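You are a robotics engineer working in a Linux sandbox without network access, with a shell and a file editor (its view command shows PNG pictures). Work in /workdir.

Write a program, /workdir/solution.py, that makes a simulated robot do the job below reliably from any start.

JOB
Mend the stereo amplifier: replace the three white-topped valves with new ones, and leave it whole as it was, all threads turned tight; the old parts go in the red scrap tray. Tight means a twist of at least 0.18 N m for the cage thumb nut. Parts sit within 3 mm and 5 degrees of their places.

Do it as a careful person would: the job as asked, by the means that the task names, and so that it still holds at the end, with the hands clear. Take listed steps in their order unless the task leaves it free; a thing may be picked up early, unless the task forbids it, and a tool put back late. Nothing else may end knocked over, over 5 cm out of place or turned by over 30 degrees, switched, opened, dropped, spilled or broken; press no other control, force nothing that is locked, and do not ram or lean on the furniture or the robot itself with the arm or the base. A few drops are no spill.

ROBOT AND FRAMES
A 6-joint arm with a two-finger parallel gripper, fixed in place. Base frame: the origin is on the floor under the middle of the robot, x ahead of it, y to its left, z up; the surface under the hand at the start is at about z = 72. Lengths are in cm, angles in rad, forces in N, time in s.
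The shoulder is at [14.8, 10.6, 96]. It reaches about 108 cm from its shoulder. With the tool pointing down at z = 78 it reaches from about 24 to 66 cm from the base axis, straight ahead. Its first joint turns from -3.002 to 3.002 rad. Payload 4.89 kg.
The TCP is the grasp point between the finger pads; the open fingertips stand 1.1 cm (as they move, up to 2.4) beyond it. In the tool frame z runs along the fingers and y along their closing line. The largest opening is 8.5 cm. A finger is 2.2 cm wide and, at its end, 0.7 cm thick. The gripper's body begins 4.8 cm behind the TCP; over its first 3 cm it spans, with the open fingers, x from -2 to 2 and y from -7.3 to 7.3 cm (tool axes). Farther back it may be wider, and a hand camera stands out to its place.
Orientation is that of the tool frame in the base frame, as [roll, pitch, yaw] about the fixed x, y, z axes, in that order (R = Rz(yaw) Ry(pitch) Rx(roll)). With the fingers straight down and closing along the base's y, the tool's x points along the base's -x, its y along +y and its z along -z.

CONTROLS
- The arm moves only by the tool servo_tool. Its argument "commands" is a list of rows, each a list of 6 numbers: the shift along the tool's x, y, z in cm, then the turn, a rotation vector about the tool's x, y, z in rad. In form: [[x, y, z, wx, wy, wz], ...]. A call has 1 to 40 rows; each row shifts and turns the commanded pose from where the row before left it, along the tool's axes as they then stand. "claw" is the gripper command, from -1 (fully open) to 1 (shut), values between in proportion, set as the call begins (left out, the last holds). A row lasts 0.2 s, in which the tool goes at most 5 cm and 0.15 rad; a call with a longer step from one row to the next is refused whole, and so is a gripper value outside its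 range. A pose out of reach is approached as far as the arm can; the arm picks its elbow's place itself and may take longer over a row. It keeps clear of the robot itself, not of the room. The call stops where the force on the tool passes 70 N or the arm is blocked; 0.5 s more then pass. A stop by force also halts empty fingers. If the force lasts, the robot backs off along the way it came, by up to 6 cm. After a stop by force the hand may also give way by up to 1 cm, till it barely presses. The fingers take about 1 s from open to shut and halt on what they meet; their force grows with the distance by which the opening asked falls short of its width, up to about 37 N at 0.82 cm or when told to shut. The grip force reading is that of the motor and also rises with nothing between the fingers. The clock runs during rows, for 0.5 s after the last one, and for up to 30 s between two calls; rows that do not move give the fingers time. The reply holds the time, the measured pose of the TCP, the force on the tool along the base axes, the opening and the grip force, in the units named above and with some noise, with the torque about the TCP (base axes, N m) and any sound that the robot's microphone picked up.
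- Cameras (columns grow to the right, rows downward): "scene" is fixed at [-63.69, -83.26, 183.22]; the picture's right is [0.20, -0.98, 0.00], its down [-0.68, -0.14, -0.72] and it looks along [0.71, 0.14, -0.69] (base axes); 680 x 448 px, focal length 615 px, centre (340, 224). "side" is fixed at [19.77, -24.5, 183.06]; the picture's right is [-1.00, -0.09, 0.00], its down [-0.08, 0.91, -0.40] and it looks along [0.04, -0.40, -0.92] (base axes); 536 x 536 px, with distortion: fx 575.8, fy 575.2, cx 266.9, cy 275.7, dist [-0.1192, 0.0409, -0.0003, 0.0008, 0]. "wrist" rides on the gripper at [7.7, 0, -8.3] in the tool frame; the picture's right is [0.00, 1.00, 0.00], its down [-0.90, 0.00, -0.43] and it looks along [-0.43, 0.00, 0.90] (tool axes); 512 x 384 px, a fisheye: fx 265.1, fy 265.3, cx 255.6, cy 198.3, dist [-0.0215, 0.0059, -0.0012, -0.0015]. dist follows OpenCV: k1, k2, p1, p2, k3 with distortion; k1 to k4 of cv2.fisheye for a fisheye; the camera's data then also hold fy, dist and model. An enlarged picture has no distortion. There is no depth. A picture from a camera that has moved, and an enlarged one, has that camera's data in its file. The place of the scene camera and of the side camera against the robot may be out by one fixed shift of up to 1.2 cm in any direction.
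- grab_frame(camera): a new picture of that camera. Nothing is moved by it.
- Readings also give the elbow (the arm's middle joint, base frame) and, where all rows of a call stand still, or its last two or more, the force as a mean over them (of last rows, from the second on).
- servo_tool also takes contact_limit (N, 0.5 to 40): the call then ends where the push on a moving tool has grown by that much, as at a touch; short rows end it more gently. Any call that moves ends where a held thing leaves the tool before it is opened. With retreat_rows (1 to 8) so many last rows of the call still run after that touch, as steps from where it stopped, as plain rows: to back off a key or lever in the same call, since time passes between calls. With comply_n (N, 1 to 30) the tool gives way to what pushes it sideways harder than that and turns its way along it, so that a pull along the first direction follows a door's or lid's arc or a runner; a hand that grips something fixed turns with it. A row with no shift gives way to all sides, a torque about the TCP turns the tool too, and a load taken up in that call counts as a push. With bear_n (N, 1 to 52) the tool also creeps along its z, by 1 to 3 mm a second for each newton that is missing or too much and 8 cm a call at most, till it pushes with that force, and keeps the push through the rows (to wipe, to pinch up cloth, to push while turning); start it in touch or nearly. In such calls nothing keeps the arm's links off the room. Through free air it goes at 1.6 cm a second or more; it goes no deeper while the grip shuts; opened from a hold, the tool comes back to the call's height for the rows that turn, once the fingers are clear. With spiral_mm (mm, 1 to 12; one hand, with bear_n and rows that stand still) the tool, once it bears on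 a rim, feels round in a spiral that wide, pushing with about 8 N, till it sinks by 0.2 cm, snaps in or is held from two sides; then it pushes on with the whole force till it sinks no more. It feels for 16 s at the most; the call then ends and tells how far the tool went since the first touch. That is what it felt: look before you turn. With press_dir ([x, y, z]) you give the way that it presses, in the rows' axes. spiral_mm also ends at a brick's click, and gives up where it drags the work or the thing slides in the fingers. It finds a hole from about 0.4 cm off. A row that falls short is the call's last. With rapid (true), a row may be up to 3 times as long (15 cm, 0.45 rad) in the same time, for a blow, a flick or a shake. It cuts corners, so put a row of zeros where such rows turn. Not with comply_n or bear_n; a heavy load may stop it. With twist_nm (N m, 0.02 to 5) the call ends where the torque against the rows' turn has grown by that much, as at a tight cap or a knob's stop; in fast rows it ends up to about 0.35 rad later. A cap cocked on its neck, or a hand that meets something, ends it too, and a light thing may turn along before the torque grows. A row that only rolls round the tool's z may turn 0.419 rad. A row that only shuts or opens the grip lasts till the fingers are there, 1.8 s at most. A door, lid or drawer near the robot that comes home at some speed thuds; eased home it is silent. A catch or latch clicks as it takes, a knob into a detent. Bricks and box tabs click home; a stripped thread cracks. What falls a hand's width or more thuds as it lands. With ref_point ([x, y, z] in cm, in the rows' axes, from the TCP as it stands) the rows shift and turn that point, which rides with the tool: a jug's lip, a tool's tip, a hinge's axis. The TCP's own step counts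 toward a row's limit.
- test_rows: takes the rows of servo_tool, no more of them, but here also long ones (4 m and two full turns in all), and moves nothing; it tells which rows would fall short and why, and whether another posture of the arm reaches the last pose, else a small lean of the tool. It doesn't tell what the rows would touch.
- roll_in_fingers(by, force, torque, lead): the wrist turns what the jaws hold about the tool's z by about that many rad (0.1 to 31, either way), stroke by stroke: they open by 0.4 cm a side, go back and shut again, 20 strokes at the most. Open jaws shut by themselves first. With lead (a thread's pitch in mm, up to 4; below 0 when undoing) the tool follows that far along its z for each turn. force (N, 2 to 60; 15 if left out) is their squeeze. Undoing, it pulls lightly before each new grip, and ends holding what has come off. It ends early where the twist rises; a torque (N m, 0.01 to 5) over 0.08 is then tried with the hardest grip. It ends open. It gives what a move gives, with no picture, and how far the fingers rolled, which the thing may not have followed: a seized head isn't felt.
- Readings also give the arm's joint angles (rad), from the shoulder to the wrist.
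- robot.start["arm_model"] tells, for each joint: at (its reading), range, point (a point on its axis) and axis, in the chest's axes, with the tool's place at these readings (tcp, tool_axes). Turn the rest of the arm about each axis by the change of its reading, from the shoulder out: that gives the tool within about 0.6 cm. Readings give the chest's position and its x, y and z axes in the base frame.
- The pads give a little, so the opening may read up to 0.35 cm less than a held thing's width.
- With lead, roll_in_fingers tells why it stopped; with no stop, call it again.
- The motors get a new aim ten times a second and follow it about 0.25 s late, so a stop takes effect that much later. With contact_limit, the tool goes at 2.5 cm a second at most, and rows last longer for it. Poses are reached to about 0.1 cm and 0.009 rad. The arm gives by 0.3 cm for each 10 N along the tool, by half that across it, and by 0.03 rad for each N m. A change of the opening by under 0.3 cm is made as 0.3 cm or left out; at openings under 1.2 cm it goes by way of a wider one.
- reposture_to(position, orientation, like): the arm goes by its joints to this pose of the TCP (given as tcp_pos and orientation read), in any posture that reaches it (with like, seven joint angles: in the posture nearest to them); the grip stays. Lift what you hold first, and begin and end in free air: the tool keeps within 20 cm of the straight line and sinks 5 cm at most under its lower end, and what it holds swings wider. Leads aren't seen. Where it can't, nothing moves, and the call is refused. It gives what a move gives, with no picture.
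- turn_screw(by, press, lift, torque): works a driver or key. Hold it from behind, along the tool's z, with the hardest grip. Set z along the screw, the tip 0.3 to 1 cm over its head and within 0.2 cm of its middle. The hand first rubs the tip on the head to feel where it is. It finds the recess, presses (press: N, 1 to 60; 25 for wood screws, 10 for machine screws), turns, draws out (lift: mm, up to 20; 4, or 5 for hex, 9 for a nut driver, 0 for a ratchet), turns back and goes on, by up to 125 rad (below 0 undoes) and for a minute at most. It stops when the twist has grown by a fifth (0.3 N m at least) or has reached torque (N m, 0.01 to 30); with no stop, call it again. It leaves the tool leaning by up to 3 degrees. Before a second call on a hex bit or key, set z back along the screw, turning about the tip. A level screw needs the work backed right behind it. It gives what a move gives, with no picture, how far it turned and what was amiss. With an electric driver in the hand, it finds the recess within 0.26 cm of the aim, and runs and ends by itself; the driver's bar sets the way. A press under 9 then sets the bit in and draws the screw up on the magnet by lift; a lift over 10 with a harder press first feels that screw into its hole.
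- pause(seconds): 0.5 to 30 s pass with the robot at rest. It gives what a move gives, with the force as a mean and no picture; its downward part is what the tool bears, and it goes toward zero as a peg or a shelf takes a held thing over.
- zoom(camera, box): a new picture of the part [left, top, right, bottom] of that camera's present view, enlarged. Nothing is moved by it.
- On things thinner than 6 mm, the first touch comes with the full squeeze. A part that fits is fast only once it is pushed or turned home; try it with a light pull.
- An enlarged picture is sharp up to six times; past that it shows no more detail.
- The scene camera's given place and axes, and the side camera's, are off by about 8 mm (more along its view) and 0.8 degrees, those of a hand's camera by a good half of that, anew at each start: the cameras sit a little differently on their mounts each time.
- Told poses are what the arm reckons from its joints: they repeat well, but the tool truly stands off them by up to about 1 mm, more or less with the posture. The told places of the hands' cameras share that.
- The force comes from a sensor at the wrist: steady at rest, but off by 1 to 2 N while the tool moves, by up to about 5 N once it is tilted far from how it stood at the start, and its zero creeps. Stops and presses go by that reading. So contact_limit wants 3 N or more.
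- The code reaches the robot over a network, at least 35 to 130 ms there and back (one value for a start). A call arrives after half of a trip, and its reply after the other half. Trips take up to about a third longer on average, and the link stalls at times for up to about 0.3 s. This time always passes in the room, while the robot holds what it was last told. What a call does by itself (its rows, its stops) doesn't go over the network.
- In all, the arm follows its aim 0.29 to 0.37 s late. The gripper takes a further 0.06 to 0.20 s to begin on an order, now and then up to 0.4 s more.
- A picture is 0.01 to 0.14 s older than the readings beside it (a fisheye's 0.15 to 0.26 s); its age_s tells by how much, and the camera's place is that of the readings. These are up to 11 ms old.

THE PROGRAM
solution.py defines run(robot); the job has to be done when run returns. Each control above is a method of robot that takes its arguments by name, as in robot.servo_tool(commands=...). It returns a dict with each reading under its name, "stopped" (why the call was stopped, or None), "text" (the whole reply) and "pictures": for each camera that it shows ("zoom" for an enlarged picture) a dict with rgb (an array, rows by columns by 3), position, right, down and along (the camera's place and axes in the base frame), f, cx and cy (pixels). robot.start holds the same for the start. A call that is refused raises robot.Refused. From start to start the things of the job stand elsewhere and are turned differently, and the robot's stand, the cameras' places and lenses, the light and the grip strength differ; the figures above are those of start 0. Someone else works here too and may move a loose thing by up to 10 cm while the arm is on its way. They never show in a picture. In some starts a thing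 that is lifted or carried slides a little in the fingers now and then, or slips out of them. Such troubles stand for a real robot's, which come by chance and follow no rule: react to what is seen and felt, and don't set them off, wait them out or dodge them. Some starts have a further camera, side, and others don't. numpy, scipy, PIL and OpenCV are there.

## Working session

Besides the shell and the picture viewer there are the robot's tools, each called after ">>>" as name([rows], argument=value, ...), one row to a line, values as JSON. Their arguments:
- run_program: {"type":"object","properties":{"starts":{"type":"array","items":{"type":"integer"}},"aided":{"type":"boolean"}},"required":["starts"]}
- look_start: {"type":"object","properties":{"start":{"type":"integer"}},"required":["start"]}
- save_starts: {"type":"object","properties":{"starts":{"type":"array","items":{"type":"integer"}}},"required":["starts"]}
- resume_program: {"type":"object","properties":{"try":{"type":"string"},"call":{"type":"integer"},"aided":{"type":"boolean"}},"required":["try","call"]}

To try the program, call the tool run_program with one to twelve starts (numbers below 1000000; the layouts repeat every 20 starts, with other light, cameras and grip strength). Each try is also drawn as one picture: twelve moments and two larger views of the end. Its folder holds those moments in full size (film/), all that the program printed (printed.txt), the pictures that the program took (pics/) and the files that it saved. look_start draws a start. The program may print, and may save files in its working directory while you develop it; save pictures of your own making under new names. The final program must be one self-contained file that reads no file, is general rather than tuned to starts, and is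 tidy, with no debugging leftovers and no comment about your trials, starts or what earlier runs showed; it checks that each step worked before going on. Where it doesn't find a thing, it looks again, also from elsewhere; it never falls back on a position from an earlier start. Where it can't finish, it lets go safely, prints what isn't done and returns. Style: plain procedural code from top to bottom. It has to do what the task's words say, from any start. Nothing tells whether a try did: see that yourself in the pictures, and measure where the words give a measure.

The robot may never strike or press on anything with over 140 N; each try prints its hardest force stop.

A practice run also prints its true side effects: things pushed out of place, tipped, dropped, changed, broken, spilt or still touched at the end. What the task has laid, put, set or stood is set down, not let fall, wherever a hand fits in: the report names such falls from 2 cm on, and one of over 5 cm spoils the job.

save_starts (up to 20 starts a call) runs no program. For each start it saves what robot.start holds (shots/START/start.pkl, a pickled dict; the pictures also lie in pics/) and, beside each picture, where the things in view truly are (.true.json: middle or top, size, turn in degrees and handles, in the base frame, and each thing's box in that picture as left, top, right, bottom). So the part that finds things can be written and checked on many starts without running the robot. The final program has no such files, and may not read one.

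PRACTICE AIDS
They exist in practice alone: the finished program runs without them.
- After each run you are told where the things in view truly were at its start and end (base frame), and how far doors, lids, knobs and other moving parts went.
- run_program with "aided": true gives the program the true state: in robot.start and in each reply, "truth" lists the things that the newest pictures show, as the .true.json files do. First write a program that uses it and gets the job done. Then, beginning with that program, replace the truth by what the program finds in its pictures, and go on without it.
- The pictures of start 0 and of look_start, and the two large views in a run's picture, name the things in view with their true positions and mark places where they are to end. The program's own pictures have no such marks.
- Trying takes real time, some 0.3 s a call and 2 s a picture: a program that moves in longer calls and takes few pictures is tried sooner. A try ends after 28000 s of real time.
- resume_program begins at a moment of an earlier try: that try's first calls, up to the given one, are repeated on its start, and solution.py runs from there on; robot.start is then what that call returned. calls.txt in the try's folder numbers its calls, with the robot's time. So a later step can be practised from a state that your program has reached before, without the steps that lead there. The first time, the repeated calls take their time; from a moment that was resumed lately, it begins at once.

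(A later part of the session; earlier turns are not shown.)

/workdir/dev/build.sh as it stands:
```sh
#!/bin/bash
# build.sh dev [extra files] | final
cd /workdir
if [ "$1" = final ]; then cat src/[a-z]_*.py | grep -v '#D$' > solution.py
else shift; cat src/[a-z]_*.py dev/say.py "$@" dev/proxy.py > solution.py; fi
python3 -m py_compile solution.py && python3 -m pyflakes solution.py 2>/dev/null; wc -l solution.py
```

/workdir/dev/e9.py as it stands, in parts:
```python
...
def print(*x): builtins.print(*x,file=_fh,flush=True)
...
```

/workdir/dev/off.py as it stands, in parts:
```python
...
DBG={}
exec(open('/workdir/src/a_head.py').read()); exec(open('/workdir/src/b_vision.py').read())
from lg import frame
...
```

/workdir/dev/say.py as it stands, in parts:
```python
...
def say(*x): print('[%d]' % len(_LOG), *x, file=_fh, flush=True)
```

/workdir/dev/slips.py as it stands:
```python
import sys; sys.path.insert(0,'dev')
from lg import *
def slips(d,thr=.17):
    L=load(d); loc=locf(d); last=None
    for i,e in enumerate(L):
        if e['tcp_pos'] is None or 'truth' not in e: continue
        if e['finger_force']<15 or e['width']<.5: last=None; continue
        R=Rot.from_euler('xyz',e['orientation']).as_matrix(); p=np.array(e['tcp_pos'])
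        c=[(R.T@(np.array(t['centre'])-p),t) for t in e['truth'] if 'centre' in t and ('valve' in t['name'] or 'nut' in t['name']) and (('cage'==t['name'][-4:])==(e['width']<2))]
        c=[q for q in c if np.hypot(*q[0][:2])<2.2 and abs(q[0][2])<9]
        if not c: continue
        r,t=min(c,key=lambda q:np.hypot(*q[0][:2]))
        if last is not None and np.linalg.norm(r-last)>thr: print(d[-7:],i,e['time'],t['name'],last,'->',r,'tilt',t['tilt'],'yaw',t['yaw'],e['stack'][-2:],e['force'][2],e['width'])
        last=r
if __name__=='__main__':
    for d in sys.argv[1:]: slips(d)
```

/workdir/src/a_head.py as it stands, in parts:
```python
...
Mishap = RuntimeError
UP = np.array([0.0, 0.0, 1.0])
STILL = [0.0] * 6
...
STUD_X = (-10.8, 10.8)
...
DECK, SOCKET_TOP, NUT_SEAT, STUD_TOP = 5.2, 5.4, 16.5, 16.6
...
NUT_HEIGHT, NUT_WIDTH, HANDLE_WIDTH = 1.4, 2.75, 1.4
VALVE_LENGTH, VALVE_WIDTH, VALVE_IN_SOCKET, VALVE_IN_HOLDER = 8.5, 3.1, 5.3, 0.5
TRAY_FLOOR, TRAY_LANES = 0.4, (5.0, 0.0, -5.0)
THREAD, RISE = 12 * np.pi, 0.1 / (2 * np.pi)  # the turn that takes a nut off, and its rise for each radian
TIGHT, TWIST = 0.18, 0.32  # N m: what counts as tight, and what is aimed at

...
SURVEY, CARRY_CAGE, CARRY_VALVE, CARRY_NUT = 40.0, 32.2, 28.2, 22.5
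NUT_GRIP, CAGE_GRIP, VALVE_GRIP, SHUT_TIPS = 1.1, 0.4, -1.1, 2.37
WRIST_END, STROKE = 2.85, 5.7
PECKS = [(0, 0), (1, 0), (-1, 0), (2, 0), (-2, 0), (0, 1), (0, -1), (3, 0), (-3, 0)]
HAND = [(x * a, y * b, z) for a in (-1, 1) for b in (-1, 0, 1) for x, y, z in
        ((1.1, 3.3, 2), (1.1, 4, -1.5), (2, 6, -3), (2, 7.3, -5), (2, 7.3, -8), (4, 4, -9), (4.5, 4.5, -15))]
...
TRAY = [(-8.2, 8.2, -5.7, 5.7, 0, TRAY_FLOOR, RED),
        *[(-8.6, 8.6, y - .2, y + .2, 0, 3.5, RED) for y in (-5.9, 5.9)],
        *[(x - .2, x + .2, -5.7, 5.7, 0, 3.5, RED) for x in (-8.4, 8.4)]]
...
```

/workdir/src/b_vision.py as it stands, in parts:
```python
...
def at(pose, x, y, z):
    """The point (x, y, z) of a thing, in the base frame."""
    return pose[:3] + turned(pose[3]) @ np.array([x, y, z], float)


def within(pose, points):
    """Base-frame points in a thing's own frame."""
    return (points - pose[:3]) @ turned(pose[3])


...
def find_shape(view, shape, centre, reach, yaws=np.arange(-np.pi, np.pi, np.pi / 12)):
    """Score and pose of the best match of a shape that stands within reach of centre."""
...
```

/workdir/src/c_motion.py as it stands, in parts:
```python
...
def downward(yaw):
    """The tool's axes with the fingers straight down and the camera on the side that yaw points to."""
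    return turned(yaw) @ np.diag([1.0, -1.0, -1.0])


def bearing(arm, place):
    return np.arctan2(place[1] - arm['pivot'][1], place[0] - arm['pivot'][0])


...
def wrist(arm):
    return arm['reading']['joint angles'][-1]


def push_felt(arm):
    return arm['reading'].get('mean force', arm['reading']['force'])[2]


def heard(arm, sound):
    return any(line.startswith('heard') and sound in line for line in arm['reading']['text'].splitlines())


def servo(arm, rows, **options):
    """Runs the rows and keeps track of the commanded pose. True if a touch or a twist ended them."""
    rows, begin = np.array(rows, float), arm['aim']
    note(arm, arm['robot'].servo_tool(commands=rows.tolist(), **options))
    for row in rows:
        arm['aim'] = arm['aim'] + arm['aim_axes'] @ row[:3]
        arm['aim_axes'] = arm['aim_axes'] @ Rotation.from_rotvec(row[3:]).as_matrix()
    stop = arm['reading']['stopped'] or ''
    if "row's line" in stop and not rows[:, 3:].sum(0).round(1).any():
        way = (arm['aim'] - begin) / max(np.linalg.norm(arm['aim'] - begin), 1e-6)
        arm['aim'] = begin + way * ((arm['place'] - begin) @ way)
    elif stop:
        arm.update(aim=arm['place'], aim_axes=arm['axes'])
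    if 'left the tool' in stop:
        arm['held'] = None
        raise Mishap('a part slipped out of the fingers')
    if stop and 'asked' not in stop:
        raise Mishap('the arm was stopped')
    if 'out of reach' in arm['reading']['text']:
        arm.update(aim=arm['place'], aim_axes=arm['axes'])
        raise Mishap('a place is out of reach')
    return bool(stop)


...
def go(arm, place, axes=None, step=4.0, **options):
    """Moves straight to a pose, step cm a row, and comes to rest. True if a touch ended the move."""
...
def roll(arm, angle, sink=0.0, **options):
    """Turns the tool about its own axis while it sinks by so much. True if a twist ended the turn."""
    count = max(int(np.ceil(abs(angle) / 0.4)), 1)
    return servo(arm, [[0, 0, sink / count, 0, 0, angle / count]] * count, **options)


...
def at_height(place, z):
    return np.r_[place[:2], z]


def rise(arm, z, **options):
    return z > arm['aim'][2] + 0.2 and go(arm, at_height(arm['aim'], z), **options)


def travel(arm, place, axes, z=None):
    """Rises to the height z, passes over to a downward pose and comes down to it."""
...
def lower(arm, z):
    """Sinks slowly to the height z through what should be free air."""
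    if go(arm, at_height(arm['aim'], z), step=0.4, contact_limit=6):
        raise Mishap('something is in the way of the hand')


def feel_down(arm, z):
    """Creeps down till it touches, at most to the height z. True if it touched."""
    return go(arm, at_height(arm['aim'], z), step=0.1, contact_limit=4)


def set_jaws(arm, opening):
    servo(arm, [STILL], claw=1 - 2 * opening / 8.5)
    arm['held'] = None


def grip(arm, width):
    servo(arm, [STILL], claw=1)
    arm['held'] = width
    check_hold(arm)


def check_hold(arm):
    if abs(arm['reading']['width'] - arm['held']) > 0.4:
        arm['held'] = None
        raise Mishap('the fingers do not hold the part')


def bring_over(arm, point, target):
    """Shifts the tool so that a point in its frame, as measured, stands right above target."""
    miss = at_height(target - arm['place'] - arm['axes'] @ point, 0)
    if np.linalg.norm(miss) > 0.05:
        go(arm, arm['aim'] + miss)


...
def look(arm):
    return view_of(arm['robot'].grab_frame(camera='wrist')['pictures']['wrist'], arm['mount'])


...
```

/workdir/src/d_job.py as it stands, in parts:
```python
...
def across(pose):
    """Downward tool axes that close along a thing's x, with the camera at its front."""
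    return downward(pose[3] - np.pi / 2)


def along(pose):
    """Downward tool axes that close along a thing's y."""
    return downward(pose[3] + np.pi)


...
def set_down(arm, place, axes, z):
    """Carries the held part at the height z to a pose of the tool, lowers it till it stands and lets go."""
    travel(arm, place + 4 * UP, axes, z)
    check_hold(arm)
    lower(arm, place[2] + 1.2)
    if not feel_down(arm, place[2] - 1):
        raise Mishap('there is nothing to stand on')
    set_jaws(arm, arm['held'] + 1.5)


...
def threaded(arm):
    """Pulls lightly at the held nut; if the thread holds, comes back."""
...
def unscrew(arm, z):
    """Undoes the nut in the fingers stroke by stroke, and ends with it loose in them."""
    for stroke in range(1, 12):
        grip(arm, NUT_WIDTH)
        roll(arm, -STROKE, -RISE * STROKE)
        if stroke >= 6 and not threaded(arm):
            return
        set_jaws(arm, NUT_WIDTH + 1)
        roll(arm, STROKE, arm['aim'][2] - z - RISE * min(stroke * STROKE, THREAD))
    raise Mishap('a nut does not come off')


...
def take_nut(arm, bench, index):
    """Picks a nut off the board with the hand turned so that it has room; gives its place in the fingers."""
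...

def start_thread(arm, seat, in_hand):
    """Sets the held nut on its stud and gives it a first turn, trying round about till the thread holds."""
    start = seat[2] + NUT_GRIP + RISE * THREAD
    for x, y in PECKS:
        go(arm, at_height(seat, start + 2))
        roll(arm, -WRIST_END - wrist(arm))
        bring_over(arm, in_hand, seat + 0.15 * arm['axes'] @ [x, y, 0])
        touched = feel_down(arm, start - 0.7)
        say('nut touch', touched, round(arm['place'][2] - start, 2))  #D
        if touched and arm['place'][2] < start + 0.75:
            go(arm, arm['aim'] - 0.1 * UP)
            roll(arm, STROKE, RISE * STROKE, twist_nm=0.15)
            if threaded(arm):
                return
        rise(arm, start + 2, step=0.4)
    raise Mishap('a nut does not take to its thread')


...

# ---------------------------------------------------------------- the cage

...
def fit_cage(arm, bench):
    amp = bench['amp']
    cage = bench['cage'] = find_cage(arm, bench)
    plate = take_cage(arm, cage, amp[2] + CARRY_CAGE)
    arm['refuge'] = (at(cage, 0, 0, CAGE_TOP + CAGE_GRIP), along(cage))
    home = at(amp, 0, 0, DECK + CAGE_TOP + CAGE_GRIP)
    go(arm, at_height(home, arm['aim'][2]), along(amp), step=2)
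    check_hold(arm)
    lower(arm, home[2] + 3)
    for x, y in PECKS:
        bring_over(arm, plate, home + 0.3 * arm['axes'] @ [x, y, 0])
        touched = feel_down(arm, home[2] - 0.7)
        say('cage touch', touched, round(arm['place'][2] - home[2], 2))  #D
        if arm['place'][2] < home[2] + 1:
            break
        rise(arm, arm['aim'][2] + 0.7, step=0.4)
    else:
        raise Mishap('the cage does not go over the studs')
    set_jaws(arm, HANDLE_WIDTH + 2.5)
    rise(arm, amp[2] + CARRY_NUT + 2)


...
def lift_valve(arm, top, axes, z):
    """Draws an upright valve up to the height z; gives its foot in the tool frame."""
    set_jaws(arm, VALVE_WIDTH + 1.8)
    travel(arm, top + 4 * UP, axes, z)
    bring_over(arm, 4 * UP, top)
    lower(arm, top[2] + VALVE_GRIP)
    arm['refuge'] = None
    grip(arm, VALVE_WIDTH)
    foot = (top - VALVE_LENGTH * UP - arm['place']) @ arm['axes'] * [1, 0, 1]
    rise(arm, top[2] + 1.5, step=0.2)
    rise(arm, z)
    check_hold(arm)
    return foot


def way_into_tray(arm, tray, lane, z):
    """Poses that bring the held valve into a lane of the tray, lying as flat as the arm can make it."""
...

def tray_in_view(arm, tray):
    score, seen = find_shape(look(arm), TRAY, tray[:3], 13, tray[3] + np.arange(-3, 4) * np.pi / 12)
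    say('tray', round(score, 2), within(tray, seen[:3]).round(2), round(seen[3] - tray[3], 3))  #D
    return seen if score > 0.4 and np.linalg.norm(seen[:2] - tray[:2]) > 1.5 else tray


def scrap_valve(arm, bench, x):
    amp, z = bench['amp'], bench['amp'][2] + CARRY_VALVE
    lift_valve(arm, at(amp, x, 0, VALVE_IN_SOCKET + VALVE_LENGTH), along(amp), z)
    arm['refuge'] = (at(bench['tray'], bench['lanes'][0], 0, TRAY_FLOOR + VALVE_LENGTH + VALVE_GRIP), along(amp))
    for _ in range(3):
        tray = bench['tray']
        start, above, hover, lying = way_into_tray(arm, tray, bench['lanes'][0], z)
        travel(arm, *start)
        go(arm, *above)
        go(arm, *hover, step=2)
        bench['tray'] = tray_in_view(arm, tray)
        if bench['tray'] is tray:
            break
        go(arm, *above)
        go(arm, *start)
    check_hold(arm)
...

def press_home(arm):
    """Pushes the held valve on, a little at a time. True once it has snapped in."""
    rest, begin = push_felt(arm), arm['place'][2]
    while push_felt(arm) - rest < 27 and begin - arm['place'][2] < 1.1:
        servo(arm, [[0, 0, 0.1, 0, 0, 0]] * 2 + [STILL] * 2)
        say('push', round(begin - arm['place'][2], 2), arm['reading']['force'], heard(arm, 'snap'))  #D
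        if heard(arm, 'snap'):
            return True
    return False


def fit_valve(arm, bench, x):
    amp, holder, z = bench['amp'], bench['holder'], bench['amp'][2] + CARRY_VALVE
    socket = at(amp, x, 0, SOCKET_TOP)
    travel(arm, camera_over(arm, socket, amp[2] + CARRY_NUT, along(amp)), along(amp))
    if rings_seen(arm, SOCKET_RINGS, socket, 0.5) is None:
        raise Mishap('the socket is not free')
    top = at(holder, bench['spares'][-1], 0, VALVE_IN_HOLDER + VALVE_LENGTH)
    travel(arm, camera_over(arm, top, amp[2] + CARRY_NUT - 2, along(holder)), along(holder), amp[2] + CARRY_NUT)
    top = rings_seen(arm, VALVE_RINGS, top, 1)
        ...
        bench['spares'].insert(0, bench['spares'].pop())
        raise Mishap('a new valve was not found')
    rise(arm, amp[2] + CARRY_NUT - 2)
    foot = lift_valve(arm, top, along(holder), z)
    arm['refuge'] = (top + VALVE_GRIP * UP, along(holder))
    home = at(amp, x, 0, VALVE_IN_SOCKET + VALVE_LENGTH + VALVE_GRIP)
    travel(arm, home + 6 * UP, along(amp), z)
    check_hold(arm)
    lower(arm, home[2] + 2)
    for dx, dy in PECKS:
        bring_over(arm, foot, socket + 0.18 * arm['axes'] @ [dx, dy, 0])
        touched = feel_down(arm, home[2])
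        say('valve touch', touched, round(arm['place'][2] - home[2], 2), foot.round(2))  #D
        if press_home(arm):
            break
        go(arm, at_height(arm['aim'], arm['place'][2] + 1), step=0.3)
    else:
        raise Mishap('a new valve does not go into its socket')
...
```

View /workdir/v/b.png

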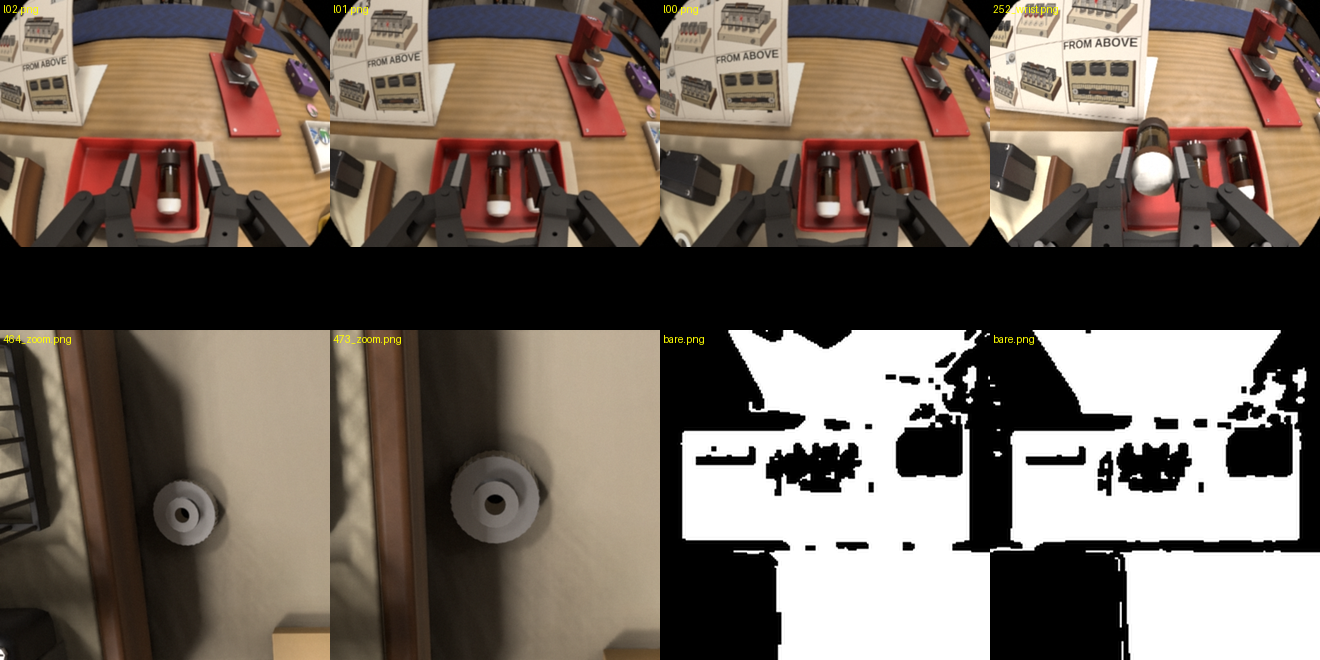

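```bash
cd /workdir
python3 - <<'E'
p='/workdir/src/a_head.py'; s=open(p).read()
s=s.replace("NUT_GRIP, CAGE_GRIP, VALVE_GRIP, SHUT_TIPS = 1.1, 0.4, -1.1, 2.37","NUT_GRIP, CAGE_GRIP, VALVE_GRIP, SHUT_TIPS = 1.1, -0.2, -1.7, 2.37")
s=s.replace("PECKS = [(0, 0), (1, 0), (-1, 0), (2, 0), (-2, 0), (0, 1), (0, -1), (3, 0), (-3, 0)]\n","")
s=s.replace("TIGHT, TWIST = 0.18, 0.32  # N m: what counts as tight, and what is aimed at","TIGHT = 0.18")
open(p,'w').write(s)

p='/workdir/src/c_motion.py'; s=open(p).read()
s=s.replace("""    if stop and 'asked' not in stop:
        raise""","""    if stop and 'asked' not in stop and 'spiral_mm' not in options:
        raise""")
s=s.replace('''def push_felt(arm):
    return arm['reading'].get('mean force', arm['reading']['force'])[2]


''','')
s=s.replace('''def set_jaws(''','''def feel_in(arm, push, width):
    """Bears down with the held part and feels round for its seat in a spiral. True if it went in."""
    servo(arm, [STILL] * 3, bear_n=push, spiral_mm=width)
    arm.update(aim=arm['place'], aim_axes=arm['axes'])
    say('spiral', arm['reading']['stopped'], heard(arm, 'snap'))  #D
    return 'it sank' in (arm['reading']['stopped'] or '') or heard(arm, 'snap')


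def set_jaws(''')
open(p,'w').write(s)

p='/workdir/src/d_job.py'; s=open(p).read()
def swap(s,a,b,new):
    i=s.index(a); j=s.index(b,i); return s[:i]+new+s[j:]
s=s.replace("roll(arm, STROKE, arm['aim'][2] - z - RISE * min(stroke * STROKE, THREAD))","roll(arm, STROKE, arm['aim'][2] - z)")
s=swap(s,"def start_thread(","# ---------------------------------------------------------------- the cage",'''def start_thread(arm, seat, in_hand, axes):
    """Sets the held nut on its stud, till a light pull shows that the thread has taken it."""
    start = seat[2] + NUT_GRIP + RISE * THREAD
    for width in (4, 6, 8):
        go(arm, at_height(seat, start + 2.5), axes)
        bring_over(arm, in_hand, seat)
        feel_down(arm, start - 0.7)
        say('nut touch', round(arm['place'][2] - start, 2))  #D
        feel_in(arm, 10, width)
        if threaded(arm):
            return
        rise(arm, start + 2.5, step=0.4)
    raise Mishap('a nut does not take to its thread')


def tighten(arm):
    """Turns on in small steps, well into the rise of the twist. True if the nut has borne enough of it."""
    rest, twists = np.clip(arm['reading']['torque'][2], -0.03, 0.03), []
    for step in range(28):
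        servo(arm, [[0, 0, 0, 0, 0, 0.05], STILL, STILL])
        twists.append(arm['reading']['torque'][2] - rest)
        firm = np.flatnonzero(np.array(twists) > TIGHT)
        loose = step >= 7 and max(twists) < 0.08
        if loose or sum(twists[-3:]) > 3 * 2 * TIGHT or (len(firm) >= 3 and step >= firm[0] + 8):
            break
    say('tighten', rest, np.round(twists, 2).tolist())  #D
    return np.mean(sorted(twists)[-3:]) > 1.25 * TIGHT


def fit_nut(arm, bench, index):
    amp = bench['amp']
    seat = at(amp, STUD_X[index], 0, NUT_SEAT)
    if index in bench['off']:
        in_hand = take_nut(arm, bench, index)
        travel(arm, at_height(seat, amp[2] + CARRY_NUT), across(amp))
        check_hold(arm)
        start_thread(arm, seat, in_hand, across(amp))
        bench['off'].remove(index)
    else:
        set_jaws(arm, NUT_WIDTH + 1.5)
        travel(arm, seat + 5 * UP, across(amp), amp[2] + CARRY_NUT)
        lower(arm, seat[2] + NUT_GRIP + RISE * THREAD)
    arm['refuge'], left, seated = None, THREAD, False
    for _ in range(16):
        set_jaws(arm, NUT_WIDTH + 1)
        roll(arm, -WRIST_END - wrist(arm))
        go(arm, seat + (NUT_GRIP + RISE * max(left, 0)) * UP, levelled(arm['aim_axes']))
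        grip(arm, NUT_WIDTH)
        begin = wrist(arm)
        if seated and tighten(arm):
            break
        seated = roll(arm, WRIST_END - wrist(arm), RISE * np.clip(left, 0, STROKE), twist_nm=0.15)
        left -= wrist(arm) - begin
        seated = seated or left < -1
        say('stroke', seated, round(left, 2), arm['reading']['torque'][2])  #D
    else:
        raise Mishap('a nut does not get tight')
    set_jaws(arm, NUT_WIDTH + 1.5)
    rise(arm, amp[2] + CARRY_NUT)


''')
s=swap(s,"    lower(arm, home[2] + 3)\n","    set_jaws(arm, HANDLE_WIDTH + 2.5)",'''    lower(arm, home[2] + 3.2)
    bring_over(arm, plate, home)
    feel_down(arm, home[2] - 0.7)
    say('cage touch', round(arm['place'][2] - home[2], 2))  #D
    if arm['place'][2] > home[2] + 1 and not feel_in(arm, 10, 8):
        raise Mishap('the cage does not go over the studs')
''')
s=swap(s,"def press_home(","def fit_valve(","")
s=swap(s,"    lower(arm, home[2] + 2)\n","    set_jaws(arm, VALVE_WIDTH + 1.8)\n    rise(arm, amp[2] + CARRY_NUT)",'''    lower(arm, home[2] + 2.5)
    for push in (26, 34, 42):
        bring_over(arm, foot, socket)
        feel_down(arm, home[2])
        say('valve touch', round(arm['place'][2] - home[2], 2), foot.round(2))  #D
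        feel_in(arm, push, 8)
        if heard(arm, 'snap'):
            break
        go(arm, arm['aim'] + 1.2 * UP, along(amp), step=0.3)
    else:
        raise Mishap('a new valve does not go into its socket')
    bench['spares'].pop()
''')
s=swap(s,"def tray_in_view(","    check_hold(arm)\n    lower(arm, lying",'''def tray_in_view(arm, tray):
    score, seen = find_shape(look(arm), TRAY, tray[:3], 13, tray[3] + np.arange(-3, 4) * np.pi / 12)
    say('tray', round(score, 2), within(tray, seen[:3]).round(2), round(seen[3] - tray[3], 3))  #D
    return seen


def scrap_valve(arm, bench, x):
    amp, z = bench['amp'], bench['amp'][2] + CARRY_VALVE
    lift_valve(arm, at(amp, x, 0, VALVE_IN_SOCKET + VALVE_LENGTH), along(amp), z)
    arm['refuge'] = (at(bench['tray'], bench['lanes'][0], 0, TRAY_FLOOR + VALVE_LENGTH + VALVE_GRIP), along(amp))
    for looks_left in (2, 1, 0):
        start, above, hover, lying = way_into_tray(arm, bench['tray'], bench['lanes'][0], z)
        travel(arm, *start)
        go(arm, *above)
        go(arm, *hover, step=2)
        if not looks_left or np.linalg.norm((tray_in_view(arm, bench['tray']) - bench['tray'])[:2]) < 1.5:
            break
        go(arm, *above)
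        go(arm, *start)
        bench['tray'] = tray_in_view(arm, bench['tray'])
''')
open(p,'w').write(s)
p='/workdir/src/c_motion.py'; s=open(p).read()
s=s.replace('''def bearing(''','''def levelled(axes):
    return downward(np.arctan2(axes[1, 0], axes[0, 0]))


def bearing(''')
open(p,'w').write(s)
E
dev/build.sh dev
cat > dev/sum.py <<'E'
import sys,glob,re; sys.path.insert(0,'/workdir/dev')
from lg import *
from slips import slips
for d in sorted(glob.glob(f'/workdir/runs/{sys.argv[1]}_start*'),key=lambda d:int(d.split('start')[-1])):
    t=open(d+'/dbg.txt').read()
    g=lambda k:re.findall(k,t)
    ti=[eval(x) for x in g(r'tighten \S+ (\[.*\])')]
    print(d.split('_')[-1],'nut',g(r'nut touch (\S+)'),'cage',g(r'cage touch (\S+)'),'valve',g(r'valve touch (\S+)'),'lean',[round(float(x)) for x in g(r'lean (\S+)')],'tight',[(len(x),float(np.mean(sorted(x)[-3:]).round(2))) for x in ti],'minring',min(map(float,g(r'rings \(.*?\) (\S+)')),default=None))
    if len(sys.argv)>2: slips(d,.22)
E
```

```text
1092 solution.py
```

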